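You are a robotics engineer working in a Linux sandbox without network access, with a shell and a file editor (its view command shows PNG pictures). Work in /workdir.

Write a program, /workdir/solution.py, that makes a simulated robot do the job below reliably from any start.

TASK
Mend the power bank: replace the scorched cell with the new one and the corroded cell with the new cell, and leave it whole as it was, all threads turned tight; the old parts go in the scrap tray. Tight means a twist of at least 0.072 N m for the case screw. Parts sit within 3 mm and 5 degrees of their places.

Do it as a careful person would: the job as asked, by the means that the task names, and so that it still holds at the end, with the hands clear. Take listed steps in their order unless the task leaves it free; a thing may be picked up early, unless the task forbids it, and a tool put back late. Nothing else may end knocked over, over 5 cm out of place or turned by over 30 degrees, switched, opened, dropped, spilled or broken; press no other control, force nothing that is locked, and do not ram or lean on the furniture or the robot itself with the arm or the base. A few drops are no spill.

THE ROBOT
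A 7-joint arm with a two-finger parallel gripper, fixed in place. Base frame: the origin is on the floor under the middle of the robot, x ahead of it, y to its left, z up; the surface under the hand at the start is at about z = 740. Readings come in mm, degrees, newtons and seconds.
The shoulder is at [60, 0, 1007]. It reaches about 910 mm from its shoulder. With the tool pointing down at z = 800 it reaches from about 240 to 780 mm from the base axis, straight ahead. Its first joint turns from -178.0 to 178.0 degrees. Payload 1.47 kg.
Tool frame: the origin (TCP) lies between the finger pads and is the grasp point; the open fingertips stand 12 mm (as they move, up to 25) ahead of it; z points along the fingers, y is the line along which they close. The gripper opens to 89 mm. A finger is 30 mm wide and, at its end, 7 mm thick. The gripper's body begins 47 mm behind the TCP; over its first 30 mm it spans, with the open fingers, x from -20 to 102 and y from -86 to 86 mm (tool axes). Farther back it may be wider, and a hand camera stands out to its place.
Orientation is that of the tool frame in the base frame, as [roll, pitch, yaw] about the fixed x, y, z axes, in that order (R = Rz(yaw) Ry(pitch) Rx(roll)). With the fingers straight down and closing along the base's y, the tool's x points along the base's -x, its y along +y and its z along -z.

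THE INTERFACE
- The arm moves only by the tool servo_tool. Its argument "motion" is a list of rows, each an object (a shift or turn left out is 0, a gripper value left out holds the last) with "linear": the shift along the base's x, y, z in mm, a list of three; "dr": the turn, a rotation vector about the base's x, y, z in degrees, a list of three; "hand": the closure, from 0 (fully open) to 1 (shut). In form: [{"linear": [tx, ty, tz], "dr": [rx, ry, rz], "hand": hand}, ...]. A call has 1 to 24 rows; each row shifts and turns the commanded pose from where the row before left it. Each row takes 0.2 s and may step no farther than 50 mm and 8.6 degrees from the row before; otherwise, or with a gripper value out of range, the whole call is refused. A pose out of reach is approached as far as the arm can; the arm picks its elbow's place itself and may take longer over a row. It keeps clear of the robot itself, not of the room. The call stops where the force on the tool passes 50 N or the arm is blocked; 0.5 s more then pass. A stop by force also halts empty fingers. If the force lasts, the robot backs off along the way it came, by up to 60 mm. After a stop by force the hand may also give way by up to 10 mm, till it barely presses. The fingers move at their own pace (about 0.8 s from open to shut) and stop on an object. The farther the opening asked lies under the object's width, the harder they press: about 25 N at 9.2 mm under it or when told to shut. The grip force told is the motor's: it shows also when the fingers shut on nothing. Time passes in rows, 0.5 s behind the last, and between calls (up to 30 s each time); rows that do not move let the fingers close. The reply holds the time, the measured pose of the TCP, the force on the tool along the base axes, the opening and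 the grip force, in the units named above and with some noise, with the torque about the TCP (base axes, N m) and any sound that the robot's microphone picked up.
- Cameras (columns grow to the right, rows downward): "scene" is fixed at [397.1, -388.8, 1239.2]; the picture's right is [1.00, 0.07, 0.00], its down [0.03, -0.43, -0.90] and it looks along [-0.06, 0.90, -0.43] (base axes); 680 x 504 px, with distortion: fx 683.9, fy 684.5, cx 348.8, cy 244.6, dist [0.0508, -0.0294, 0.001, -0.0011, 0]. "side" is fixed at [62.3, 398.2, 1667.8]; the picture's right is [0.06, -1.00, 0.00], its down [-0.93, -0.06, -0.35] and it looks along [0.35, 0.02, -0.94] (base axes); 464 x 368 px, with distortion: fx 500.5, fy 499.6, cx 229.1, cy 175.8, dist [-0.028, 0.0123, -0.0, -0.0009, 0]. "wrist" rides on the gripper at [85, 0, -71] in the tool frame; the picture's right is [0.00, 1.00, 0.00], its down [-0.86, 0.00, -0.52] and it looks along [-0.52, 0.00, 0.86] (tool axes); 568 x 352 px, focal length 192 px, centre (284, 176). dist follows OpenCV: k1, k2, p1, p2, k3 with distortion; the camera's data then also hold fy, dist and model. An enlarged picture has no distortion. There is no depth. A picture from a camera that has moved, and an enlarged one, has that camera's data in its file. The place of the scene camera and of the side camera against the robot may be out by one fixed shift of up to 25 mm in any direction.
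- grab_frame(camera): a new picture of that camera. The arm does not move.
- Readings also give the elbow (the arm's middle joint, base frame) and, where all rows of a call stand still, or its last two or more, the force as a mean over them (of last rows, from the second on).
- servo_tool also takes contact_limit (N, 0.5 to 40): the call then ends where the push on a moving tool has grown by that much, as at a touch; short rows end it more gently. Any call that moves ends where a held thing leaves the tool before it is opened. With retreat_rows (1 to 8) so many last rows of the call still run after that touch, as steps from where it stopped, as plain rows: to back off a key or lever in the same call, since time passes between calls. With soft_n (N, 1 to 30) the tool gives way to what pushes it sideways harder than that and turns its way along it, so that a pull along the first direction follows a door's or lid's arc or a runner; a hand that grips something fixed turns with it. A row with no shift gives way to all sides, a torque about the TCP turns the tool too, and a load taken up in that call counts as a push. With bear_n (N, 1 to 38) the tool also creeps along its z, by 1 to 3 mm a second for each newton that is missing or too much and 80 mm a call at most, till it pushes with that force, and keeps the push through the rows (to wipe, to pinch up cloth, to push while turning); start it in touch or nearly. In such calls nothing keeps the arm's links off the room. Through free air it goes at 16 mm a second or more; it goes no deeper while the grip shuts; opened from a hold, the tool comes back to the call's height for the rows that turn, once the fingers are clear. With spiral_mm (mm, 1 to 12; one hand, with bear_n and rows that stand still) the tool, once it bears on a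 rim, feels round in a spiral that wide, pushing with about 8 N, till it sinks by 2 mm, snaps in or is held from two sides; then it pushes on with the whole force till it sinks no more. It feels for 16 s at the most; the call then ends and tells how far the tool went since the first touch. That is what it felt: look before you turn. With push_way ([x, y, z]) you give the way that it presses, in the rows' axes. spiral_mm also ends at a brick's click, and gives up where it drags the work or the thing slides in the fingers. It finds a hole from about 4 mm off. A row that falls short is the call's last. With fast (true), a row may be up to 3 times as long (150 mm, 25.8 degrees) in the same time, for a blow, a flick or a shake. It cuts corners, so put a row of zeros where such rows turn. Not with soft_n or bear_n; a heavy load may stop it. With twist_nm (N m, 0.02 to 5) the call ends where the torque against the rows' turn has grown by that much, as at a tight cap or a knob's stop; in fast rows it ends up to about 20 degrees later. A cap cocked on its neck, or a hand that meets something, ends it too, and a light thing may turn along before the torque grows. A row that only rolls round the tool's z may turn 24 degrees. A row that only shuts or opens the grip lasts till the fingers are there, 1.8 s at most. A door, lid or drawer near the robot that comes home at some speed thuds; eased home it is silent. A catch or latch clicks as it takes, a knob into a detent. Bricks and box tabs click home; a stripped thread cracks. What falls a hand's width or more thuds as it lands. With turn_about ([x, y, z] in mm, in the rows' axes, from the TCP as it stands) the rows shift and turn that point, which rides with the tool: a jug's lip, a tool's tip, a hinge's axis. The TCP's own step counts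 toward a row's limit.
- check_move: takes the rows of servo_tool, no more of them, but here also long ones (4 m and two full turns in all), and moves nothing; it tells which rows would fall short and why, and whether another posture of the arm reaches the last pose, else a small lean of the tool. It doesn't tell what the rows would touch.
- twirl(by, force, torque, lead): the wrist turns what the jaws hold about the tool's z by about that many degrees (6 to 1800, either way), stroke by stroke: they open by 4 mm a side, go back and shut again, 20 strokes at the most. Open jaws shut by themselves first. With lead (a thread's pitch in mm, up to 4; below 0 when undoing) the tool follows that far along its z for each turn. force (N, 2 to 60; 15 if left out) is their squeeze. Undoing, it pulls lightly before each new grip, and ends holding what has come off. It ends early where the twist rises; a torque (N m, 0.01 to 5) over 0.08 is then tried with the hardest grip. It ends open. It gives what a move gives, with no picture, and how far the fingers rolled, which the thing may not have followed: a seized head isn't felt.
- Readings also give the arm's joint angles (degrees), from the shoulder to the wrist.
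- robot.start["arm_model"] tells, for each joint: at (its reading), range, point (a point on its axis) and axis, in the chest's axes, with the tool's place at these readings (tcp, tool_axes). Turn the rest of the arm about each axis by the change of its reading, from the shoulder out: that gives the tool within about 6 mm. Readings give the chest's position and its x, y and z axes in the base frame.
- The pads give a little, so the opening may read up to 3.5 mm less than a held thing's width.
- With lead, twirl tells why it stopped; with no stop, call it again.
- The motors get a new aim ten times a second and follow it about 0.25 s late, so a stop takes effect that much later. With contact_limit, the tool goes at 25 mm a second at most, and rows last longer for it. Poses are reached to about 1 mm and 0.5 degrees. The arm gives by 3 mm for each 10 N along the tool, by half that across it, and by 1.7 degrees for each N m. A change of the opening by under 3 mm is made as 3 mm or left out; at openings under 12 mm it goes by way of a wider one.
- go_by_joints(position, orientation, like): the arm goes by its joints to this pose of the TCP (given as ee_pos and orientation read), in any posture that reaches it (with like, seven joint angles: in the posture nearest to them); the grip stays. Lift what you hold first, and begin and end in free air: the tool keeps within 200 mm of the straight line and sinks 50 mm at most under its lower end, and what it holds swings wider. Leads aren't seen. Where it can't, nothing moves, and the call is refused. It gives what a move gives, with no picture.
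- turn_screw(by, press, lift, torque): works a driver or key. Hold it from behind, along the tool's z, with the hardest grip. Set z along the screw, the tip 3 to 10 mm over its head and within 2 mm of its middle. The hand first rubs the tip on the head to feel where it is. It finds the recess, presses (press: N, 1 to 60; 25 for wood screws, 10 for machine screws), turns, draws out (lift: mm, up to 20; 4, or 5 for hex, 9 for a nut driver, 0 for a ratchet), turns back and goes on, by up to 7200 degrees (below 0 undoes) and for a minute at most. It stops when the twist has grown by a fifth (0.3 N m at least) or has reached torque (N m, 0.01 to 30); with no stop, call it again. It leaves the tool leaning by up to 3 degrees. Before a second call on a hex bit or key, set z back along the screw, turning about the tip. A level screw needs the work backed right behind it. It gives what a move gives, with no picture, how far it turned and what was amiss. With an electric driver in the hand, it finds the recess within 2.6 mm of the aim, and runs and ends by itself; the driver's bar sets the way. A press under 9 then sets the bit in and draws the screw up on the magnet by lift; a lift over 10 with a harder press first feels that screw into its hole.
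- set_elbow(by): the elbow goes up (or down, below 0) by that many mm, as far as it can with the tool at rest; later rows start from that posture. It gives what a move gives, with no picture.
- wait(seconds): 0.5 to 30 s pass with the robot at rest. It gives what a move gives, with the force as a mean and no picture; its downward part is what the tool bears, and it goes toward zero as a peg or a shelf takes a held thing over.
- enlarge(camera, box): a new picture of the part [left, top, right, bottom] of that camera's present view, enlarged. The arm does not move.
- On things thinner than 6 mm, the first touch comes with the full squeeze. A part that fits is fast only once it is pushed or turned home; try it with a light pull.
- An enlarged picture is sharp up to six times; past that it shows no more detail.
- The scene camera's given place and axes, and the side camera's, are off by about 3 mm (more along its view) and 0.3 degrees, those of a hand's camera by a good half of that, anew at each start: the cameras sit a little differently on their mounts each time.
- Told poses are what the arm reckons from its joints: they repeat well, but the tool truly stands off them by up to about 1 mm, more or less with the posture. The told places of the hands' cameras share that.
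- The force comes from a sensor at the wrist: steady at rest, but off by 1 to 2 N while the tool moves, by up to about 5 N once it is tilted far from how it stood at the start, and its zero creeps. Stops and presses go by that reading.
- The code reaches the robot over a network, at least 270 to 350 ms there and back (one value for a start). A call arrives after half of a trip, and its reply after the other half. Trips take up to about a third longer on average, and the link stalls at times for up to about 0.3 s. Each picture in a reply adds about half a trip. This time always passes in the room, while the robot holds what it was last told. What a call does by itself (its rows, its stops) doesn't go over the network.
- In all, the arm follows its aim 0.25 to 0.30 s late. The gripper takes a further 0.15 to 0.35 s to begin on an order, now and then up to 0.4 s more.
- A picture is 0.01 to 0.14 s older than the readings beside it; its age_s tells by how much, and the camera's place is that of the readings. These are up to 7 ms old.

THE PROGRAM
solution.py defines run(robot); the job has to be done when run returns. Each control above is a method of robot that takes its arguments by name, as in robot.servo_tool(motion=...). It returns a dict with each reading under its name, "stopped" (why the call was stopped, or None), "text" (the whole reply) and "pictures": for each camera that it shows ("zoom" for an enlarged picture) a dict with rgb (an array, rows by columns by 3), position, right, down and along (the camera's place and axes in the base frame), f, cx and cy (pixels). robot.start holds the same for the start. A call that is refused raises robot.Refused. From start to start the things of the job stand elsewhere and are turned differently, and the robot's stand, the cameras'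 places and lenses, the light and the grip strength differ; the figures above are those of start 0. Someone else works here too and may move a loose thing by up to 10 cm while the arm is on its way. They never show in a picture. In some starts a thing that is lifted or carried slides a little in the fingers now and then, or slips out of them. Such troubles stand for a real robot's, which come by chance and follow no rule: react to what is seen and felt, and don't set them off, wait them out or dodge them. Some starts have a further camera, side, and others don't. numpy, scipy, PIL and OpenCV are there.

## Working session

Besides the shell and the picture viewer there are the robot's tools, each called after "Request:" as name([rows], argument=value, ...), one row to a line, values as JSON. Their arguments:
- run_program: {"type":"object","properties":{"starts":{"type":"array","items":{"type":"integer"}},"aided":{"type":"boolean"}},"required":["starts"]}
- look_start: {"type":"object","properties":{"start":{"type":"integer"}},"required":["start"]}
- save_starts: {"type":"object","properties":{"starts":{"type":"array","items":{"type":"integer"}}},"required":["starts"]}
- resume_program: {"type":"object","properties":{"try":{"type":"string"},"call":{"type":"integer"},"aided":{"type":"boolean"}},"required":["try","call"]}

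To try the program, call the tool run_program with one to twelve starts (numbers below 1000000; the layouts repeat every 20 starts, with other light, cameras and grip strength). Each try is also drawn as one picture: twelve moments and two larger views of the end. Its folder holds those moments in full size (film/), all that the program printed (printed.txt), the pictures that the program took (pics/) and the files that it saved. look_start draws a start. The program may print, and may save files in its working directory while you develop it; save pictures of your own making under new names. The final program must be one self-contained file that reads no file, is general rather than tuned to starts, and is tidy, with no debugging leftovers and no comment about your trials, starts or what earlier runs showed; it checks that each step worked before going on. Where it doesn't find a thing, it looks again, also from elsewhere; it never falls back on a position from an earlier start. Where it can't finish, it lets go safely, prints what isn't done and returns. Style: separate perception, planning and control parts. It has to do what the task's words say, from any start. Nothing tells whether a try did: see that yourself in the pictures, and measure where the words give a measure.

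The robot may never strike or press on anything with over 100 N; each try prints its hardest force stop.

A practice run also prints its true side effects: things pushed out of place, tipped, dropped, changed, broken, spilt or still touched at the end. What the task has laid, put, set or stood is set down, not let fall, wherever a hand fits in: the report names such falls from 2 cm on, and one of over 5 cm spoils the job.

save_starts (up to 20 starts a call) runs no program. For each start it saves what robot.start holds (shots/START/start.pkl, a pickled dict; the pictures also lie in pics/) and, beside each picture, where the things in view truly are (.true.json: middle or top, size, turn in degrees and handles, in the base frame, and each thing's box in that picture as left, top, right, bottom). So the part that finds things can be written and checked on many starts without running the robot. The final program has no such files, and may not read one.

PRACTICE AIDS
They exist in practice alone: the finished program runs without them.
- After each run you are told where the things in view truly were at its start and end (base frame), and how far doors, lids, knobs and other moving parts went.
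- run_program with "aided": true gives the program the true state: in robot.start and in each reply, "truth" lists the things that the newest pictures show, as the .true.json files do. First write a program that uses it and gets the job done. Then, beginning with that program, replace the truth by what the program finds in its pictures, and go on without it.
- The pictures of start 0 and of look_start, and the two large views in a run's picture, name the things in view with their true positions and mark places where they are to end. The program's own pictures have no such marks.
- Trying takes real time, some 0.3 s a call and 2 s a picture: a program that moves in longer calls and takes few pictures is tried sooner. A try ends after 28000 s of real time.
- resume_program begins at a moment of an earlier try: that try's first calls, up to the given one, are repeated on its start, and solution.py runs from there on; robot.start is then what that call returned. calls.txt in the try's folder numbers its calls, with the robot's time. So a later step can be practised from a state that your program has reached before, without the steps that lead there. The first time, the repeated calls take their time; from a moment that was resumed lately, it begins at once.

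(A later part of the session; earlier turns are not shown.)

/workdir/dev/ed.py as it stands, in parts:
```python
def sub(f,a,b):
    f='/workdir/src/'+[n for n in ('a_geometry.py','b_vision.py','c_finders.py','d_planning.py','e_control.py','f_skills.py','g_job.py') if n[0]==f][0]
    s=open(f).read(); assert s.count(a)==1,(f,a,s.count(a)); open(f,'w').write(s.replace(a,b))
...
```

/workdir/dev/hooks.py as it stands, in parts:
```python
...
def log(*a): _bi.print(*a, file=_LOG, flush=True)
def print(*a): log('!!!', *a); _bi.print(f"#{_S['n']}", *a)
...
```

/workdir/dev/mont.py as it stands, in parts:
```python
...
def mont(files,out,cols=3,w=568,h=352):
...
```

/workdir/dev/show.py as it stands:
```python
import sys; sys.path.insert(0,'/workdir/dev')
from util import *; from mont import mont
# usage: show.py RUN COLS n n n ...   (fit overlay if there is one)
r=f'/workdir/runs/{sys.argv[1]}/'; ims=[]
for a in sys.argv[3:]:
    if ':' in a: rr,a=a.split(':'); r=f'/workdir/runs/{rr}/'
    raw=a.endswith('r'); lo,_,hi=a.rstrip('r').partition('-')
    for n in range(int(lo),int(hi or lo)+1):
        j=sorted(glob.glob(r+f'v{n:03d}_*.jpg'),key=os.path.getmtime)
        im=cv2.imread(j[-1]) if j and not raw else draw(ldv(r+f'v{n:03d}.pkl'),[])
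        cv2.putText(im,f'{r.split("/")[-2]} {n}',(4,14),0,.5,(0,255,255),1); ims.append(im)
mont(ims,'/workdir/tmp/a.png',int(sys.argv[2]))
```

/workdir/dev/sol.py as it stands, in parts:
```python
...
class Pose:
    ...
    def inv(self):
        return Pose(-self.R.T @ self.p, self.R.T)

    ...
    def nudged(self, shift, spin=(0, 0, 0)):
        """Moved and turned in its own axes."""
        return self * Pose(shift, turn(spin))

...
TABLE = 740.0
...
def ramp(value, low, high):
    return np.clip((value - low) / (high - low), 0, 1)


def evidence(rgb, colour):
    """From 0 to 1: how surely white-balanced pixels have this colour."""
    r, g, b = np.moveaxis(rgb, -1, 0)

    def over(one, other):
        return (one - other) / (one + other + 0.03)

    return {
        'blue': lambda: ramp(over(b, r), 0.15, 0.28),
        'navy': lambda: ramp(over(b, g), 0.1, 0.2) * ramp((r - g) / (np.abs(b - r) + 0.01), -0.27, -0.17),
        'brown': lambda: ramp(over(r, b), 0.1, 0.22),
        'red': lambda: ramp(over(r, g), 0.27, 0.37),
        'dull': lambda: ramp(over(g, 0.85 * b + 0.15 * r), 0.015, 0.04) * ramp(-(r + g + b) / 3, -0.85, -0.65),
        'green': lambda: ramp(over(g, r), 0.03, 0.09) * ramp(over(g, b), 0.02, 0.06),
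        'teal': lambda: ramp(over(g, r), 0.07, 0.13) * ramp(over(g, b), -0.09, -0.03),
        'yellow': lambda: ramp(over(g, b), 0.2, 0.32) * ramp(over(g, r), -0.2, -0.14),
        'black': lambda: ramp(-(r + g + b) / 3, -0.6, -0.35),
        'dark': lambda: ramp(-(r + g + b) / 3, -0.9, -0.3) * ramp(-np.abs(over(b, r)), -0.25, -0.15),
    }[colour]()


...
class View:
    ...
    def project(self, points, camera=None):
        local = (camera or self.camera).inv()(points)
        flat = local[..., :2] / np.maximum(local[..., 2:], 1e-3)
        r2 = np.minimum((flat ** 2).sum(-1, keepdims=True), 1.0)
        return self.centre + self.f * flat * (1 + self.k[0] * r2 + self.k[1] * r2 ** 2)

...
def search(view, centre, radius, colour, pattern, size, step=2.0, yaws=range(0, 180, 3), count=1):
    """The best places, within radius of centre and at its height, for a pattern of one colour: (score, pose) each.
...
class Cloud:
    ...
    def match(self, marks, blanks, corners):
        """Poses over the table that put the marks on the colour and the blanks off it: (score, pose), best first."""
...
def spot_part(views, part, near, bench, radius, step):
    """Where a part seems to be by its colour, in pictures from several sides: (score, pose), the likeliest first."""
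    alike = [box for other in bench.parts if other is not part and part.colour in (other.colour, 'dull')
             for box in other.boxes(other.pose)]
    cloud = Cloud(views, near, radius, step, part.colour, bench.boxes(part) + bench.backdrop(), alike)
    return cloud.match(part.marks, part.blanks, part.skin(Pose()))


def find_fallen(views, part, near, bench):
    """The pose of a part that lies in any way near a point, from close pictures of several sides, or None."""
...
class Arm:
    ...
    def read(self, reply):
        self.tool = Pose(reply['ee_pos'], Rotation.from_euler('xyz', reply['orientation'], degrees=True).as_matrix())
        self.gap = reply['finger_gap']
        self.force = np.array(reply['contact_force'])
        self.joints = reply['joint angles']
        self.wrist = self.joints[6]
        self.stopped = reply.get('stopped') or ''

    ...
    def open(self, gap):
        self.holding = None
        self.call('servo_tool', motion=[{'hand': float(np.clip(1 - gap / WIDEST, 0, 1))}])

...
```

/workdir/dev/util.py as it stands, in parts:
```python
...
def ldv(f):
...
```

View /workdir/tmp/a.png

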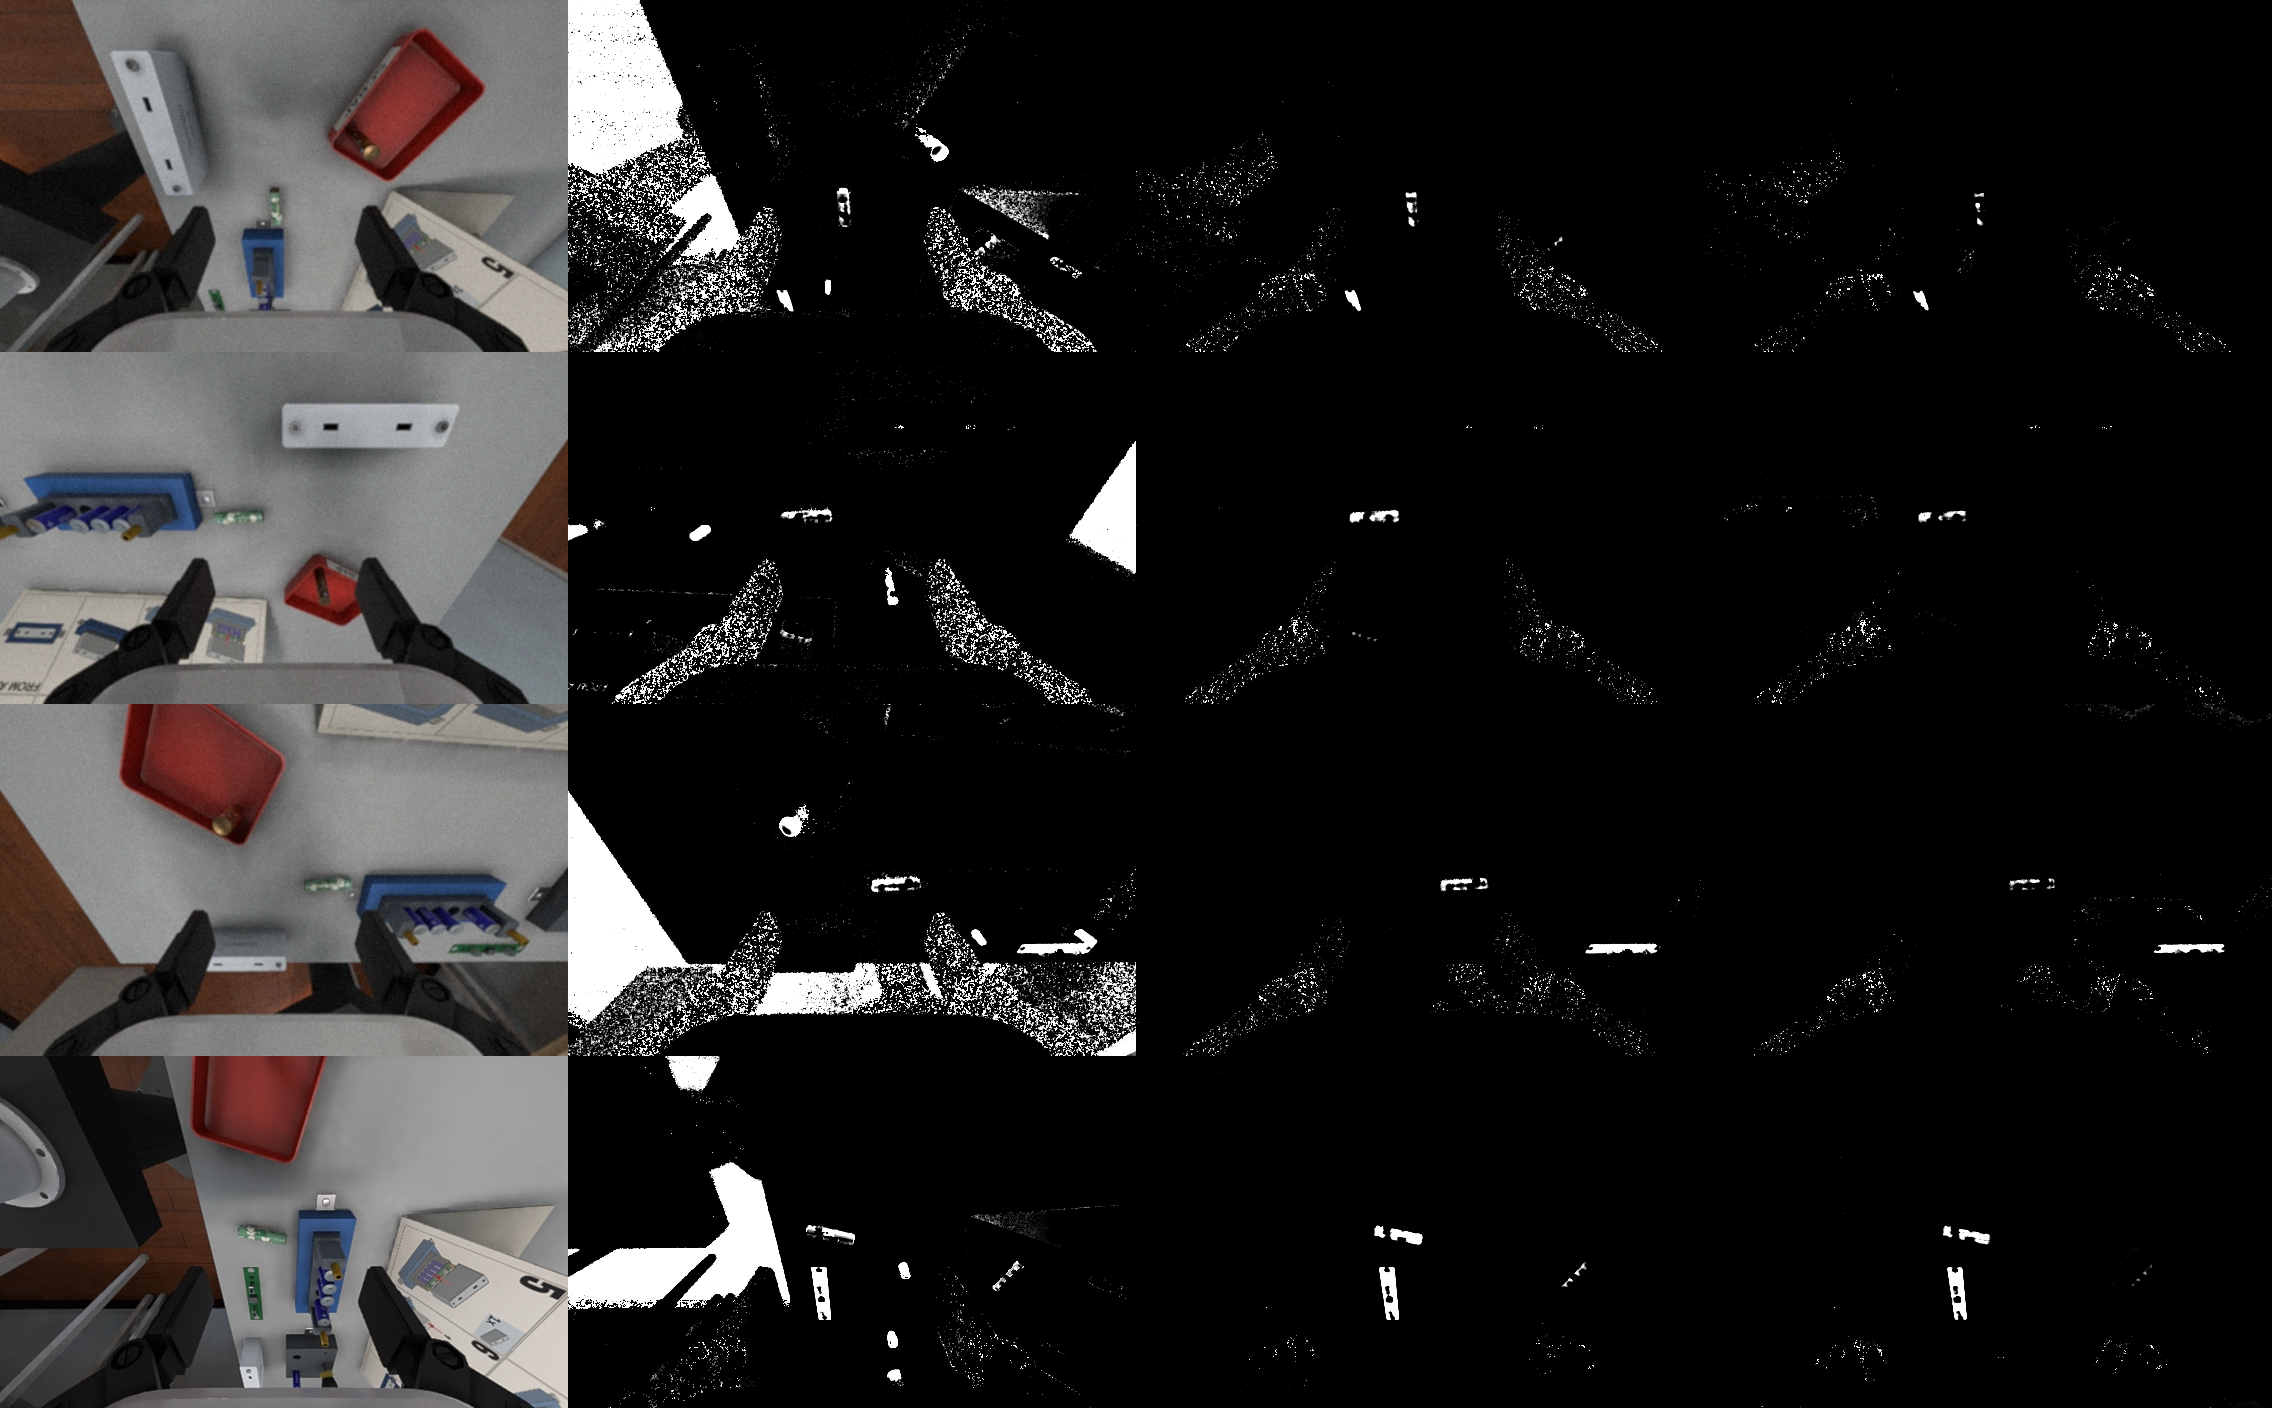

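```bash
cd /workdir && cat > tmp/hunts.py <<'EOF'
import sys,time,re; sys.path.insert(0,'/workdir/dev')
from util import *; import sol; from sol import *
def hunts(pat):
    """(run, part name, first picture numbers of wide circles, close circles with result)"""
    for d in sorted(glob.glob('/workdir/runs/'+pat)):
        if not os.path.exists(d+'/log.txt'): continue
        name=None; buf=[]
        for l in open(d+'/log.txt'):
            m=re.match(r'!!! The (.*?):',l)
            if m: name=m[1]
            m=re.search(r'pic v(\d+) circle<(\w+)',l)
            if m:
                buf.append(int(m[1]))
                if len(buf)==4:
                    if name: yield os.path.basename(d),name,m[2],buf
                    buf=[]
def load(run,name,ns):
    vs=[ldv(f'/workdir/runs/{run}/v{n:03d}.pkl') for n in ns]; b=vs[0].bench
    c=[p for p in b.parts if p.name==name]
    part=next((p for p in c if getattr(p,'lost',False)),c[0] if c else None)
    centre=np.mean([v.tool.nudged((-45,0,0)).p for v in vs],0); centre[2]=TABLE+30
    return vs,b,part,centre
if __name__=='__main__':
    for run,name,kind,ns in hunts(sys.argv[1]):
        if not re.search(sys.argv[2],name): continue
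        vs,b,part,centre=load(run,name,ns)
        if part is None: continue
        t=time.time()
        if kind=='suspects':
            sp=spot_part(vs,part,centre,b,180,3.0)
            print(run,name,ns[0],'wide ',[(round(s,2),np.round(b.fixture.inv()(p((0,0,part.height/2)))).astype(int).tolist()) for s,p in sp[:3]],'%.1fs'%(time.time()-t),flush=True)
        else:
            sh=[]; f0=sol.fit_pose
            def fp(*a,**k):
                r=f0(*a,**k); sh.append(round(r[1],2)); return r
            s0=sol.spot_part; sc=[]
            def sp(*a):
                r=s0(*a); sc.append(round(r[0][0],2)); return r
            sol.fit_pose=fp; sol.spot_part=sp; p=find_fallen(vs,part,centre,b); sol.fit_pose=f0; sol.spot_part=s0
            print(run,name,ns[0],'   close',sc,max(sh),p and (np.round(b.fixture.inv()(p((0,0,part.height/2)))).astype(int).tolist(),np.round(b.fixture.R.T@p.R[:,2],2).tolist()),'%.1fs'%(time.time()-t),flush=True)
EOF
timeout 550 python3 tmp/hunts.py '04*' 'scorched|corroded' > tmp/hunts_old0.txt & timeout 550 python3 tmp/hunts.py '03[0-9]*' 'scorched|corroded' > tmp/hunts_old1.txt; wait; cat tmp/hunts_old1.txt tmp/hunts_old0.txt
```

```text
035_start50 scorched cell 12 wide  [(0.76, [-253, 149, 14])] 1.8s
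035_start50 scorched cell 16    close [0.98] 0.87 ([-255, 146, 12], [-0.51, -0.86, -0.01]) 2.4s
038_start60 scorched cell 29 wide  [(0.96, [-133, -7, 9]), (0.28, [-132, -172, 35])] 3.1s
038_start60 scorched cell 33    close [0.99] 0.88 ([-134, -5, 8], [-0.76, 0.65, 0.01]) 2.0s
038_start60 scorched cell 38 wide  [(0.96, [-115, -50, 10]), (0.25, [-122, -159, 59]), (0.23, [-104, -163, 31])] 3.9s
038_start60 scorched cell 42    close [0.96] 0.94 ([-115, -50, 8], [0.5, -0.86, -0.01]) 1.9s
038_start60 scorched cell 47 wide  [(0.92, [-116, -49, 9]), (0.26, [-130, -135, 65]), (0.25, [-156, -126, 84])] 4.8s
038_start60 scorched cell 51    close [0.96] 0.93 ([-115, -50, 8], [0.5, -0.86, -0.0]) 2.1s
038_start60 scorched cell 56 wide  [(0.92, [-116, -48, 10]), (0.22, [-135, -135, 66])] 5.7s
038_start60 scorched cell 60    close [0.96] 0.94 ([-115, -50, 9], [0.5, -0.87, -0.0]) 2.4s
038_start60 scorched cell 65 wide  [(0.92, [-116, -48, 10])] 5.4s
038_start60 scorched cell 69    close [0.96] 0.95 ([-115, -50, 8], [0.5, -0.86, -0.0]) 2.1s
038_start60 scorched cell 74 wide  [(0.92, [-116, -49, 10]), (0.32, [-130, -139, 60]), (0.25, [-132, -125, 89])] 3.9s
038_start60 scorched cell 78    close [0.97] 0.94 ([-115, -50, 8], [0.5, -0.86, -0.01]) 2.0s
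038_start60 scorched cell 83 wide  [(0.92, [-115, -49, 10]), (0.32, [-178, -125, 109]), (0.31, [-157, -126, 87])] 5.2s
038_start60 scorched cell 87    close [0.96] 0.95 ([-115, -50, 9], [0.5, -0.87, 0.01]) 2.1s
038_start60 corroded cell 109 wide  [(0.84, [-66, -70, 11])] 4.2s
038_start60 corroded cell 113    close [0.89] 0.98 ([-65, -67, 8], [0.0, 1.0, 0.01]) 2.4s
038_start60 corroded cell 118 wide  [(0.84, [-66, -69, 10]), (0.3, [-67, -131, 88]), (0.26, [31, -163, 32])] 8.1s
038_start60 corroded cell 122    close [0.89] 0.97 ([-65, -67, 8], [0.0, 1.0, 0.01]) 2.4s
038_start60 corroded cell 127 wide  [(0.8, [-66, -70, 10]), (0.3, [-63, -131, 89])] 8.2s
038_start60 corroded cell 131    close [0.9] 1.0 ([-65, -67, 9], [0.0, 1.0, 0.01]) 2.8s
038_start60 corroded cell 136 wide  [(0.83, [-66, -69, 11]), (0.31, [-66, -130, 87])] 11.7s
038_start60 corroded cell 140    close [0.88] 0.97 ([-65, -67, 8], [0.0, 1.0, 0.01]) 2.6s
038_start60 corroded cell 145 wide  [(0.82, [-66, -68, 11]), (0.3, [-68, -131, 87])] 10.4s
038_start60 corroded cell 149    close [0.88] 0.98 ([-65, -67, 8], [0.0, 1.0, 0.0]) 2.6s
038_start60 corroded cell 154 wide  [(0.82, [-66, -69, 11]), (0.23, [31, -162, 29]), (0.21, [-146, -162, 36])] 10.6s
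038_start60 corroded cell 158    close [0.9] 1.0 ([-65, -67, 9], [0.0, 1.0, 0.01]) 2.5s
038_start60 corroded cell 163 wide  [(0.81, [-66, -70, 10]), (0.24, [-70, -131, 87]), (0.23, [-162, -167, 28])] 13.6s
038_start60 corroded cell 167    close [0.88] 0.98 ([-65, -67, 9], [0.0, 1.0, 0.01]) 2.6s
038_start61 scorched cell 21 wide  [(0.88, [-21, -47, 27]), (0.43, [-7, -199, 85])] 3.5s
038_start61 scorched cell 25    close [0.96] 0.96 ([-20, -48, 26], [0.01, 0.79, 0.61]) 2.2s
038_start61 scorched cell 37 wide  [(0.92, [-313, -81, 9]), (0.42, [-222, -159, 31])] 3.5s
038_start61 scorched cell 41    close [0.99] 0.9 ([-313, -83, 8], [0.54, 0.84, -0.0]) 1.8s
038_start61 corroded cell 82 wide  [(0.64, [22, -72, 10]), (0.37, [15, -199, 80])] 2.9s
038_start61 corroded cell 86    close [0.85] 0.99 ([22, -68, 9], [-0.0, 1.0, 0.0]) 1.8s
038_start63 scorched cell 21 wide  [(0.5, [-179, -6, 37]), (0.46, [-159, -158, 36])] 2.5s
038_start63 scorched cell 25    close [-0.04] 0.44 None 1.3s
038_start63 scorched cell 29    close [0.9] 0.93 ([-179, -7, 33], [0.0, 0.0, 1.0]) 1.8s
038_start63 corroded cell 54 wide  [(0.63, [-91, -46, 11]), (0.27, [-100, -156, 61]), (0.23, [-201, -196, 67])] 2.8s
038_start63 corroded cell 58    close [0.84] 0.93 ([-91, -45, 9], [0.91, -0.41, 0.0]) 1.7s
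038_start63 corroded cell 63 wide  [(0.62, [-92, -46, 11]), (0.29, [-20, -221, 31]), (0.25, [-71, -148, 38])] 3.2s
038_start63 corroded cell 67    close [0.84] 0.92 ([-91, -45, 9], [0.91, -0.41, -0.0]) 1.7s
038_start63 corroded cell 72 wide  [(0.64, [-92, -45, 11]), (0.27, [-30, -232, 50]), (0.23, [-54, -128, 80])] 3.3s
038_start63 corroded cell 76    close [0.85] 0.91 ([-91, -45, 9], [0.91, -0.41, -0.0]) 1.9s
038_start63 corroded cell 81 wide  [(0.67, [-91, -46, 11]), (0.3, [-31, -234, 49]), (0.26, [-67, -146, 43])] 3.5s
038_start63 corroded cell 85    close [0.84] 0.92 ([-91, -45, 9], [0.91, -0.41, -0.01]) 1.7s
038_start63 corroded cell 90 wide  [(0.63, [-92, -46, 11]), (0.28, [-30, -233, 49]), (0.24, [-67, -146, 43])] 3.5s
038_start63 corroded cell 94    close [0.85] 0.92 ([-91, -45, 9], [0.91, -0.41, 0.0]) 1.7s
038_start63 corroded cell 99 wide  [(0.62, [-91, -47, 10]), (0.28, [-30, -232, 50]), (0.24, [-58, -163, 72])] 3.3s
038_start63 corroded cell 103    close [0.85] 0.92 ([-91, -45, 9], [0.91, -0.41, -0.0]) 1.7s
038_start63 corroded cell 108 wide  [(0.63, [-91, -46, 11]), (0.26, [-31, -233, 49]), (0.25, [-69, -148, 38])] 3.3s
038_start63 corroded cell 112    close [0.84] 0.91 ([-91, -45, 9], [0.91, -0.41, 0.01]) 1.8s
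038_start65 scorched cell 30 wide  [(0.61, [-60, -67, 9]), (0.38, [-67, -145, 43]), (0.25, [-52, -165, 63])] 2.8s
038_start65 scorched cell 34    close [0.79] 0.92 ([-59, -66, 9], [0.0, -1.0, -0.01]) 1.6s
038_start65 scorched cell 39 wide  [(0.66, [-59, -65, 8]), (0.42, [-43, -140, 70]), (0.41, [5, -252, 42])] 4.0s
038_start65 scorched cell 43    close [0.79] 0.9 ([-59, -66, 8], [0.01, -1.0, 0.01]) 1.5s
038_start65 scorched cell 48 wide  [(0.67, [-59, -67, 9]), (0.41, [-44, -141, 67]), (0.37, [-28, -131, 91])] 4.1s
038_start65 scorched cell 52    close [0.81] 0.94 ([-59, -66, 8], [0.0, -1.0, -0.0]) 1.4s
038_start65 scorched cell 57 wide  [(0.66, [-59, -68, 9]), (0.43, [-44, -139, 73]), (0.38, [6, -249, 42])] 4.1s
038_start65 scorched cell 61    close [0.79] 0.95 ([-59, -66, 8], [0.01, -1.0, 0.0]) 1.8s
038_start65 scorched cell 66 wide  [(0.67, [-59, -65, 9]), (0.41, [-45, -139, 71]), (0.38, [5, -250, 41])] 3.8s
038_start65 scorched cell 70    close [0.78] 0.94 ([-59, -66, 8], [0.01, -1.0, -0.0]) 1.6s
038_start65 scorched cell 75 wide  [(0.65, [-59, -68, 9]), (0.42, [-45, -138, 73]), (0.38, [6, -251, 39])] 4.0s
038_start65 scorched cell 79    close [0.79] 0.93 ([-59, -66, 8], [0.0, -1.0, -0.0]) 1.5s
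038_start65 scorched cell 84 wide  [(0.67, [-60, -65, 9]), (0.42, [-45, -140, 70]), (0.39, [5, -250, 43])] 4.0s
038_start65 scorched cell 88    close [0.8] 0.95 ([-59, -66, 8], [0.01, -1.0, -0.0]) 1.5s
038_start65 corroded cell 110 wide  [(0.85, [-130, -28, 33])] 2.8s
038_start65 corroded cell 114    close [0.95] 0.97 ([-130, -28, 33], [0.0, 0.0, 1.0]) 2.3s
038_start66 scorched cell 30 wide  [(0.7, [-177, -33, 44])] 3.0s
038_start66 scorched cell 34    close [0.96] 0.97 ([-176, -33, 35], [0.0, -0.0, -1.0]) 1.9s
038_start66 corroded cell 72 wide  [(0.31, [-26, -174, 64]), (0.29, [3, -217, 54]), (0.27, [-34, -142, 52])] 3.0s
038_start66 corroded cell 76    close [-0.04] 0.43 None 1.0s
038_start66 corroded cell 80 wide  [(0.35, [24, -134, 81]), (0.32, [43, -249, 54]), (0.27, [42, -235, 82])] 3.7s
038_start66 corroded cell 84 wide  [(0.67, [-152, -163, 31])] 2.9s
038_start66 corroded cell 88 wide  [(0.22, [213, -206, 104]), (0.16, [159, -175, 47])] 3.1s
038_start67 scorched cell 30 wide  [(0.82, [-26, -71, 10]), (0.38, [-56, -170, 30]), (0.38, [1, -223, 51])] 4.6s
038_start67 scorched cell 34    close [0.93] 0.96 ([-25, -69, 9], [0.0, 1.0, 0.0]) 2.0s
038_start67 scorched cell 41 wide  [(0.95, [4, -92, 9]), (0.47, [-150, -189, 29]), (0.42, [43, -279, 50])] 5.4s
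038_start67 scorched cell 45    close [0.98] 0.91 ([3, -93, 8], [0.59, 0.8, -0.0]) 2.6s
038_start67 corroded cell 68 wide  [(0.43, [47, -214, 73]), (0.41, [-21, -171, 30])] 4.4s
038_start67 corroded cell 72    close [0.31] 0.97 None 1.7s
038_start67 corroded cell 76    close [-0.12] 0.15 None 2.1s
038_start67 corroded cell 80    close [-0.52] 0.57 None 0.9s
038_start67 corroded cell 84 wide  [(0.42, [44, -255, 58]), (0.34, [67, -159, 32]), (0.31, [37, -237, 87])] 4.7s
038_start67 corroded cell 88    close [0.17] 0.17 None 1.3s
038_start67 corroded cell 92 wide  [(0.52, [-412, -39, 88]), (0.44, [-306, -163, 33]), (0.42, [-284, -166, 7])] 3.6s
038_start67 corroded cell 96    close [0.19] 0.54 None 1.3s
038_start67 corroded cell 100 wide  [(0.15, [241, -141, 47]), (0.11, [202, -192, 98]), (0.09, [215, -220, 99])] 3.8s
038_start70 scorched cell 21 wide  [(0.56, [-146, -3, 39]), (0.3, [-182, -101, 86]), (0.21, [-173, -148, 56])] 2.2s
038_start70 scorched cell 25    close [-0.03] 0.55 None 1.3s
038_start70 scorched cell 29    close [0.9] 0.99 ([-146, -3, 33], [-0.0, -0.0, 1.0]) 1.9s
038_start70 corroded cell 107 wide  [(0.78, [-257, 117, 40])] 1.2s
038_start70 corroded cell 111    close [0.81] 0.94 ([-258, 118, 36], [0.01, -0.0, 1.0]) 1.9s
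038_start71 scorched cell 30 wide  [(0.37, [8, -172, 24]), (0.36, [17, -136, 50]), (0.31, [29, -194, 28])] 2.9s
038_start71 scorched cell 34    close [0.31] 1.0 None 1.8s
038_start71 corroded cell 104 wide  [(0.62, [-116, 14, 13]), (0.32, [-99, -163, 8]), (0.25, [-110, -159, 36])] 2.5s
038_start71 corroded cell 108    close [0.66] 0.84 ([-113, 17, 9], [0.67, 0.74, 0.03]) 2.1s
038_start71 corroded cell 113 wide  [(0.67, [-116, 14, 15]), (0.35, [-43, -147, 29]), (0.29, [-96, -171, 5])] 2.7s
038_start71 corroded cell 117    close [0.66] 0.62 None 2.2s
038_start71 corroded cell 122 wide  [(0.64, [-116, 14, 16]), (0.36, [-47, -151, 25]), (0.22, [-192, -156, 42])] 2.7s
038_start71 corroded cell 126    close [0.65] 0.63 None 2.4s
038_start71 corroded cell 131 wide  [(0.63, [-117, 14, 14]), (0.38, [-47, -148, 26]), (0.34, [-108, -167, 6])] 2.5s
038_start71 corroded cell 135    close [0.67] 0.91 ([-114, 17, 8], [0.67, 0.74, -0.03]) 2.1s
038_start71 corroded cell 140 wide  [(0.64, [-116, 15, 15]), (0.32, [-93, -171, 5]), (0.3, [-43, -147, 29])] 2.5s
038_start71 corroded cell 144    close [0.67] 0.84 ([-113, 17, 9], [0.67, 0.74, 0.02]) 2.4s
038_start71 corroded cell 149 wide  [(0.67, [-116, 15, 15]), (0.35, [-40, -147, 31])] 2.8s
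038_start71 corroded cell 153    close [0.65] 0.79 ([-114, 16, 11], [0.7, 0.7, 0.16]) 2.5s
038_start71 corroded cell 158 wide  [(0.61, [-116, 14, 13]), (0.35, [-44, -148, 29])] 2.7s
038_start71 corroded cell 162    close [0.66] 0.59 None 2.3s
042_start73 scorched cell 21 wide  [(0.77, [-169, -25, 34]), (0.44, [-158, -166, 30]), (0.4, [-398, -60, 93])] 5.6s
042_start73 scorched cell 25    close [0.96] 0.98 ([-169, -26, 33], [-0.0, -0.0, 1.0]) 2.8s
042_start74 corroded cell 92 wide  [(0.47, [-54, -172, 30]), (0.39, [-74, -172, 5]), (0.39, [-56, -78, 7])] 5.8s
042_start74 corroded cell 96    close [0.32] 0.68 None 2.2s
042_start74 corroded cell 100    close [0.18] 0.47 None 2.5s
042_start74 corroded cell 104    close [0.15] 0.34 None 2.2s
042_start74 corroded cell 108 wide  [(0.65, [-54, -78, 7]), (0.48, [27, -134, 78])] 5.8s
042_start74 corroded cell 112    close [0.8] 0.96 ([-55, -82, 9], [0.23, 0.97, -0.0]) 2.0s
042_start75 scorched cell 29 wide  [(0.69, [-192, 66, 42]), (0.45, [-274, -82, 80])] 2.3s
042_start75 scorched cell 33    close [0.97] 0.97 ([-192, 66, 33], [0.0, 0.0, 1.0]) 3.1s
042_start76 scorched cell 21 wide  [(0.29, [16, -198, 74]), (0.28, [-20, -162, 75]), (0.27, [-36, -166, 31])] 2.9s
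042_start76 scorched cell 25    close [0.29] 0.91 None 2.1s
042_start76 corroded cell 41 wide  [(0.57, [22, -155, 72]), (0.39, [17, -159, 42])] 2.9s
042_start76 corroded cell 45    close [0.24] 0.3 None 2.1s
042_start76 corroded cell 49    close [0.33] 0.99 None 2.5s
042_start77 scorched cell 21 wide  [(0.86, [-118, -44, 9])] 3.1s
042_start77 scorched cell 25    close [0.97] 0.94 ([-120, -45, 9], [-0.99, -0.13, -0.01]) 2.2s
042_start79 scorched cell 21 wide  [(0.55, [-8, -160, 30]), (0.37, [25, -190, 50]), (0.35, [3, -150, 62])] 3.4s
042_start79 scorched cell 25    close [0.18] 0.24 None 2.8s
042_start79 scorched cell 29    close [0.3] 0.95 None 3.4s
042_start81 corroded cell 48 wide  [(0.53, [91, -162, 33]), (0.35, [90, -155, 79])] 4.3s
042_start81 corroded cell 52    close [0.33] 0.98 None 1.6s
042_start86 scorched cell 21 wide  [(0.84, [-211, -46, 11]), (0.41, [-131, -208, 42])] 9.2s
042_start86 scorched cell 25    close [0.99] 0.89 ([-211, -46, 11], [-0.96, -0.29, -0.01]) 2.0s
042_start86 corroded cell 35 wide  [(0.44, [77, -162, 32]), (0.39, [30, -155, 80]), (0.31, [21, -1, 49])] 12.0s
042_start86 corroded cell 39    close [0.33] 0.96 None 2.0s
042_start90 corroded cell 50 wide  [(0.2, [-145, 22, 5]), (0.16, [-235, -89, 96]), (0.13, [-158, -150, 24])] 9.9s
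042_start90 corroded cell 54    close [0.05] 0.67 None 1.5s
042_start90 corroded cell 58 wide  [(0.34, [34, -243, 75]), (0.31, [17, -268, 56]), (0.24, [14, -289, 35])] 11.7s
042_start90 corroded cell 62 wide  [(0.13, [-408, -39, 94]), (0.07, [-458, -12, 54]), (0.07, [-144, 21, 6])] 3.7s
042_start90 corroded cell 66 wide  [(0.22, [213, -223, 109]), (0.15, [104, -129, 77])] 14.0s
042_start91 scorched cell 21 wide  [(0.89, [-25, -49, 26])] 3.7s
042_start91 scorched cell 25    close [0.96] 0.96 ([-24, -51, 24], [-0.05, 0.83, 0.55]) 2.5s
```

```bash
cd /workdir && cat > tmp/ev2.py <<'EOF'
import sys; sys.path.insert(0,'/workdir/dev')
from util import *; from mont import mont; import sol; from sol import *
ims=[]
for r,ns,c in (('042_start90',(50,51,53),(-145,22,9)),('042_start74',(92,93,95),(-55,-82,9)),('038_start71',(104,105),(-114,17,9))):
  for n in ns:
    v=ldv(f'/workdir/runs/{r}/v{n:03d}.pkl'); p=v.project(v.bench.fixture(c)).astype(int)
    rgb=v.rgb[max(p[1]-30,0):p[1]+30,max(p[0]-48,0):p[0]+48]; R,G,B=np.moveaxis(rgb,-1,0)
    over=lambda a,b:(a-b)/(a+b+0.03)
    o=over(G,.85*B+.15*R); L=rgb.mean(-1)
    g=lambda e: cv2.cvtColor((np.clip(e,0,1)*255).astype('uint8'),cv2.COLOR_GRAY2BGR)
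    d=evidence(rgb,'dull'); e2=ramp(o,0.015,0.04); e3=np.maximum(d,ramp(over(G,(R+B)/2),0.015,0.035))
    ims+=[np.clip(rgb*170,0,255).astype('uint8')[:,:,::-1].copy(),g(d),g(e2),g(e3),g(cv2.morphologyEx(e3.astype('float32'),cv2.MORPH_CLOSE,np.ones((7,7))))]
mont(ims,'/workdir/tmp/a.png',5,288,180)
EOF
python3 tmp/ev2.py
```

```text
(no output)
```

View /workdir/tmp/a.png

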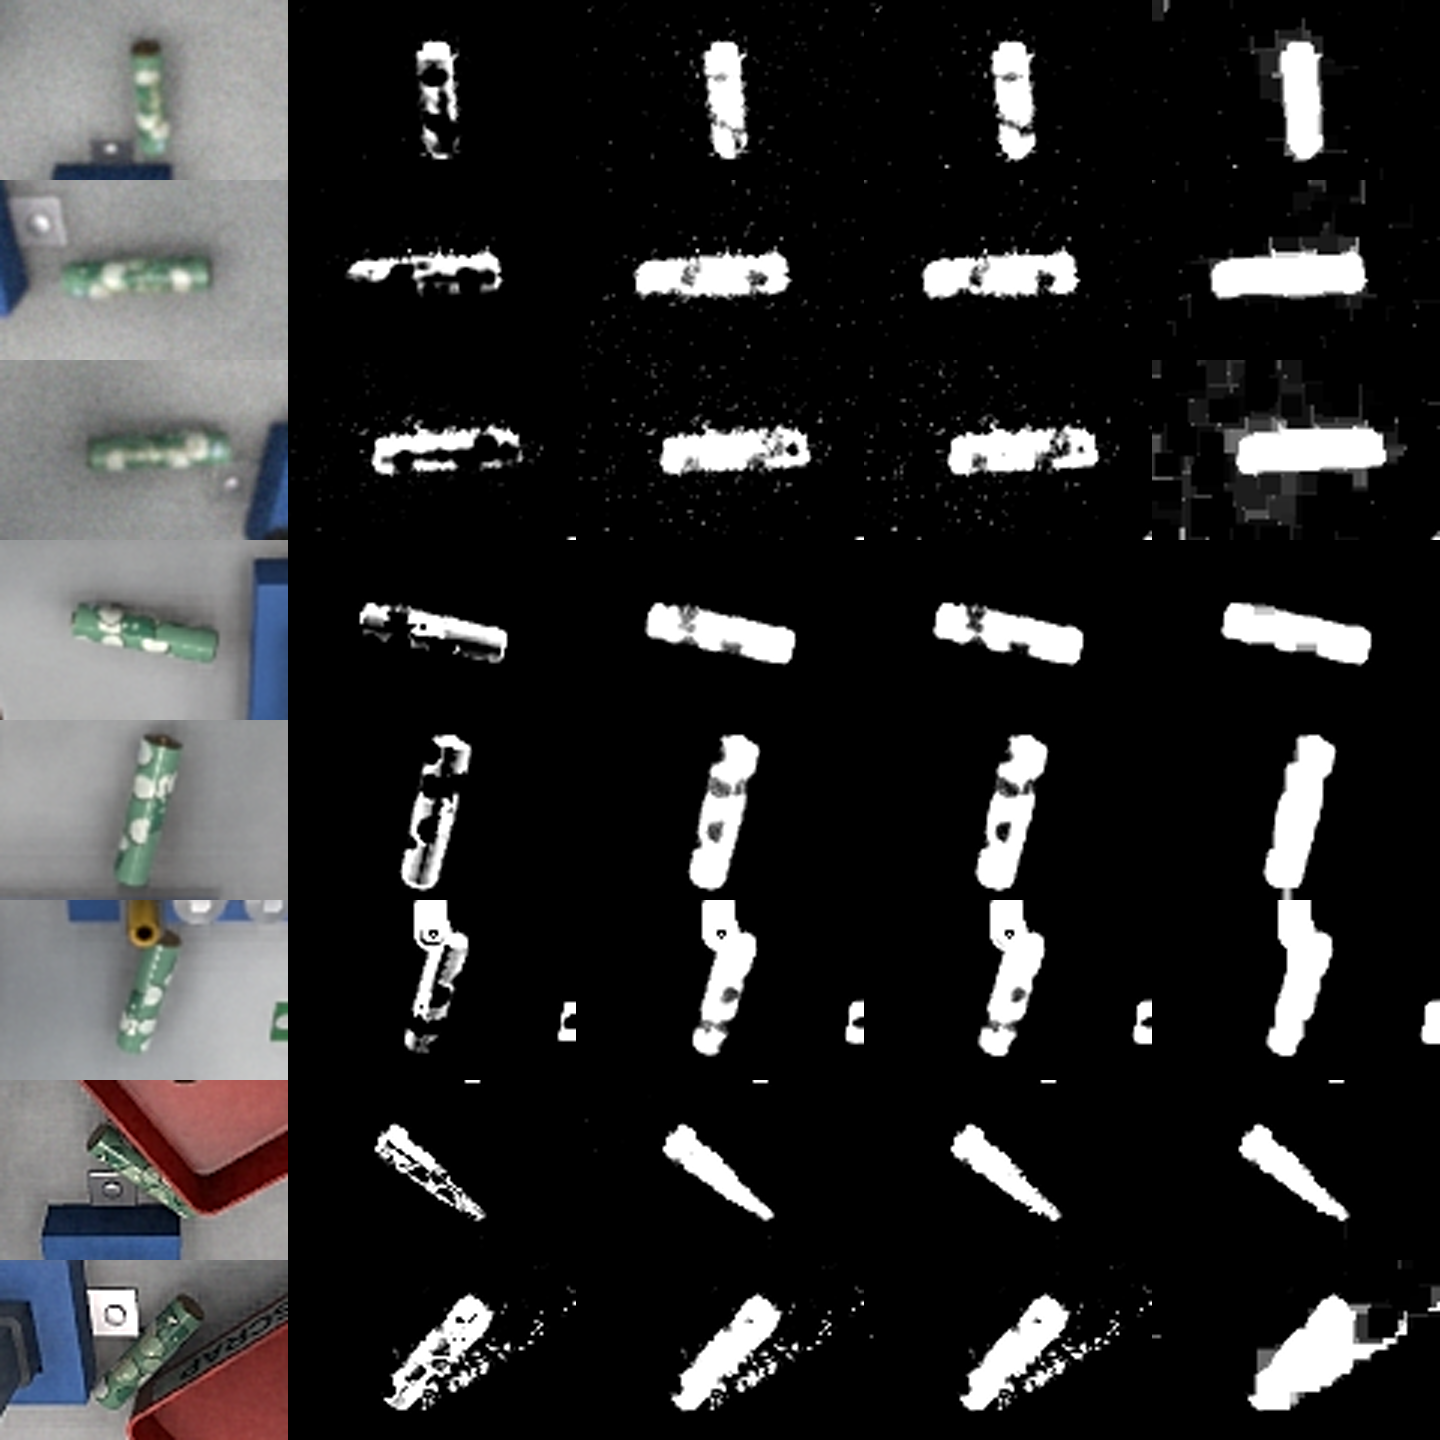

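```bash
cd /workdir && cat > tmp/e5.py <<'EOF'
import sys; sys.path.insert(0,'/workdir/dev')
from ed import *
sub('b',"""        'dull': lambda: ramp(over(g, 0.85 * b + 0.15 * r), 0.015, 0.04) * ramp(-(r + g + b) / 3, -0.85, -0.65),
""","""        'dull': lambda: np.maximum(ramp(over(g, 0.85 * b + 0.15 * r), 0.015, 0.04) * ramp(-light, -0.85, -0.65),
                                   ramp(over(g, (r + b) / 2), 0.015, 0.035)),
""") if 'def evidence' in open(glob.glob('/workdir/src/b_*')[0]).read() else None
EOF
cat dev/ed.py; grep -n "def evidence" src/*.py; grep -n "search(" src/*.py dev/hooks.py
```

```text
def sub(f,a,b):
    f='/workdir/src/'+[n for n in ('a_geometry.py','b_vision.py','c_finders.py','d_planning.py','e_control.py','f_skills.py','g_job.py') if n[0]==f][0]
    s=open(f).read(); assert s.count(a)==1,(f,a,s.count(a)); open(f,'w').write(s.replace(a,b))
def between(f,a,b,new):
    import glob; p=glob.glob(f'/workdir/src/{f}_*.py')[0]; s=open(p).read(); i=s.index(a); j=s.index(b,i) if b else len(s)
    open(p,'w').write(s[:i]+new+s[j:])
src/b_vision.py:20:def evidence(rgb, colour):
src/b_vision.py:231:def search(view, centre, radius, colour, pattern, size, step=2.0, yaws=range(0, 180, 3), count=1):
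src/c_finders.py:10:    places = [place for view in views for place in search(
src/c_finders.py:30:    (score, pose), = search(view, (*near[:2], TABLE + FIXTURE_TOP), 200, 'blue', *slab(FIXTURE_HALF, 12, (78, 22)))
src/c_finders.py:91:    (score, pose), = search(view, frame((0, 0, DRIVER_LENGTH - 7)), 380, 'yellow', *slab((14, 14), 16), 4.0, [0])
src/c_finders.py:100:    (_, pose), = search(view, near((0, 0, HOLDER_TOP)), 55, 'dark', *slab(HOLDER_HALF, 6, (54, 44)))
src/c_finders.py:110:    (score, spot), = search(view, near((0, 0, 0.8 * TRAY_TOP)), radius, 'red', *slab(TRAY_HALF, 15), 3.0)
dev/hooks.py:62:def search(view, *a, **k):
```

```bash
cd /workdir && python3 dev/show.py 042_start79 4 74-81 042_start86:65-68 042_start77:75-78; for s in 79 86 77; do echo == $s; sed -n '/DROP screwdriver/,$p' runs/042_start$s/log.txt | grep -v "^#\|pic v" | cut -c1-200 | head -14; done
```

```text
== 79
DROP screwdriver 3 14 [-37.06   1.11 116.95] y131.0 t[-2.1 -1.6]
!!! The screwdriver: injected drop.
  > spots [(0.02, [-61.0, 117.0, 46.0]), (-0.13, [-52.0, 128.0, 43.0]), (-0.23, [-50.0, 116.0, 38.0])]
  fit find_resting<hunt<with_driver ['v078', 'v079', 'v080', 'v081'] x [-1.69 -1.51  0.    0.   -0.    8.78] share 0.08
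  > find_resting None
  > spots [(-1.0, [288.0, -37.0, 43.0]), (-1.0, [378.0, 35.0, 82.0]), (-1.0, [272.0, 40.0, 35.0])]
  > fallen None [0.07, 0.08, 0.09, 0.09]
  > spots [(-0.15, [-62.0, 111.0, 53.0]), (-0.25, [-49.0, 115.0, 47.0])]
  > spots [(-0.64, [-99.0, 112.0, 45.0]), (-0.71, [-112.0, 61.0, 62.0]), (-0.72, [-117.0, 123.0, 86.0])]
  > spots [(-0.46, [45.0, 31.0, 97.0]), (-0.5, [32.0, 14.0, 60.0]), (-0.58, [91.0, 77.0, 95.0])]
!!! Stopped: the screwdriver is not to be found. Not done: tightening the screws, the last check.
END 1291.0
   part cover [414.1 258.  808. ] [ 0.53  0.14 40.01] y-0.5 t[ 0. -0.]
   part board [413.6 258.7 823.5] [-0.31  0.26 76.01] y0.2 t[-0. -0.]
== 86
DROP screwdriver 1 16 [-59.26   1.4  116.89] y106.9 t[0.4 0.3]
!!! The screwdriver: injected drop.
  > spots [(0.0, [-70.0, 205.0, 88.0]), (-0.18, [142.0, 37.0, 61.0]), (-0.19, [-215.0, 68.0, 82.0])]
  fit find_resting<hunt<with_driver ['v069', 'v070', 'v071', 'v072'] x [-2.25 -1.24 -0.    0.   -0.   10.69] share 0.12
  > find_resting None
  > spots [(-0.83, [300.0, -17.0, 81.0]), (-0.87, [315.0, 4.0, 115.0]), (-0.88, [322.0, -7.0, 111.0])]
  > fallen None [0.2, 0.1, 0.13, 0.11]
  > spots [(0.0, [51.0, 120.0, 25.0]), (-0.25, [34.0, 123.0, 38.0]), (-0.25, [7.0, 119.0, 46.0])]
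  > spots [(-0.48, [-5.0, -21.0, 71.0]), (-0.5, [-4.0, -20.0, 112.0])]
  > spots [(-0.56, [218.0, 186.0, 71.0]), (-0.62, [236.0, 196.0, 109.0]), (-0.75, [232.0, 190.0, 116.0])]
!!! Stopped: the screwdriver is not to be found. Not done: tightening the screws, the last check.
END 1230.6
   part cover [484.2 257.2 807.3] [ 0.46 -0.12 40.01] y-0.5 t[-0. -0.]
   part board [483.6 257.2 822.8] [-0.02 -0.59 76.01] y-0.1 t[ 0. -0.]
== 77
DROP screwdriver 16 38 [139.92 -34.3   58.15] y136.4 t[-3.   1.1]
!!! The screwdriver: injected drop.
  > spots [(0.54, [121.0, -10.0, 18.0]), (0.02, [118.0, -36.0, 53.0])]
  fit find_resting<hunt<with_driver ['v071', 'v072', 'v073', 'v074'] x [-2.15 -2.   -0.    0.   -0.    8.65] share 0.10
  > find_resting None
  > spots [(-0.3, [160.0, -1.0, 46.0]), (-0.43, [130.0, 74.0, 39.0]), (-0.44, [160.0, 31.0, 65.0])]
  > fallen None [0.37, 0.26, 0.29, 0.3]
  > spots [(0.74, [120.0, -11.0, 21.0]), (0.04, [121.0, -38.0, 55.0])]
  > fallen ('[124.67 -56.5    7.66] y89.9 t[-3.9 81.2]', [458.0, 271.0, 754.0], [-0.07, 0.99, 0.14]) [0.98, 0.61, 0.98, 0.98]
  > choose_hold None
  > choose_hold None
!!! The screwdriver: there is no way to grip it.
  > spots [(0.57, [124.0, -10.0, 20.0]), (-0.09, [129.0, -49.0, 35.0])]
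  fit find_resting<hunt<with_driver ['v083', 'v084', 'v085', 'v086'] x [-2.33 -1.45 -0.    0.   -0.    9.18] share 0.09
```

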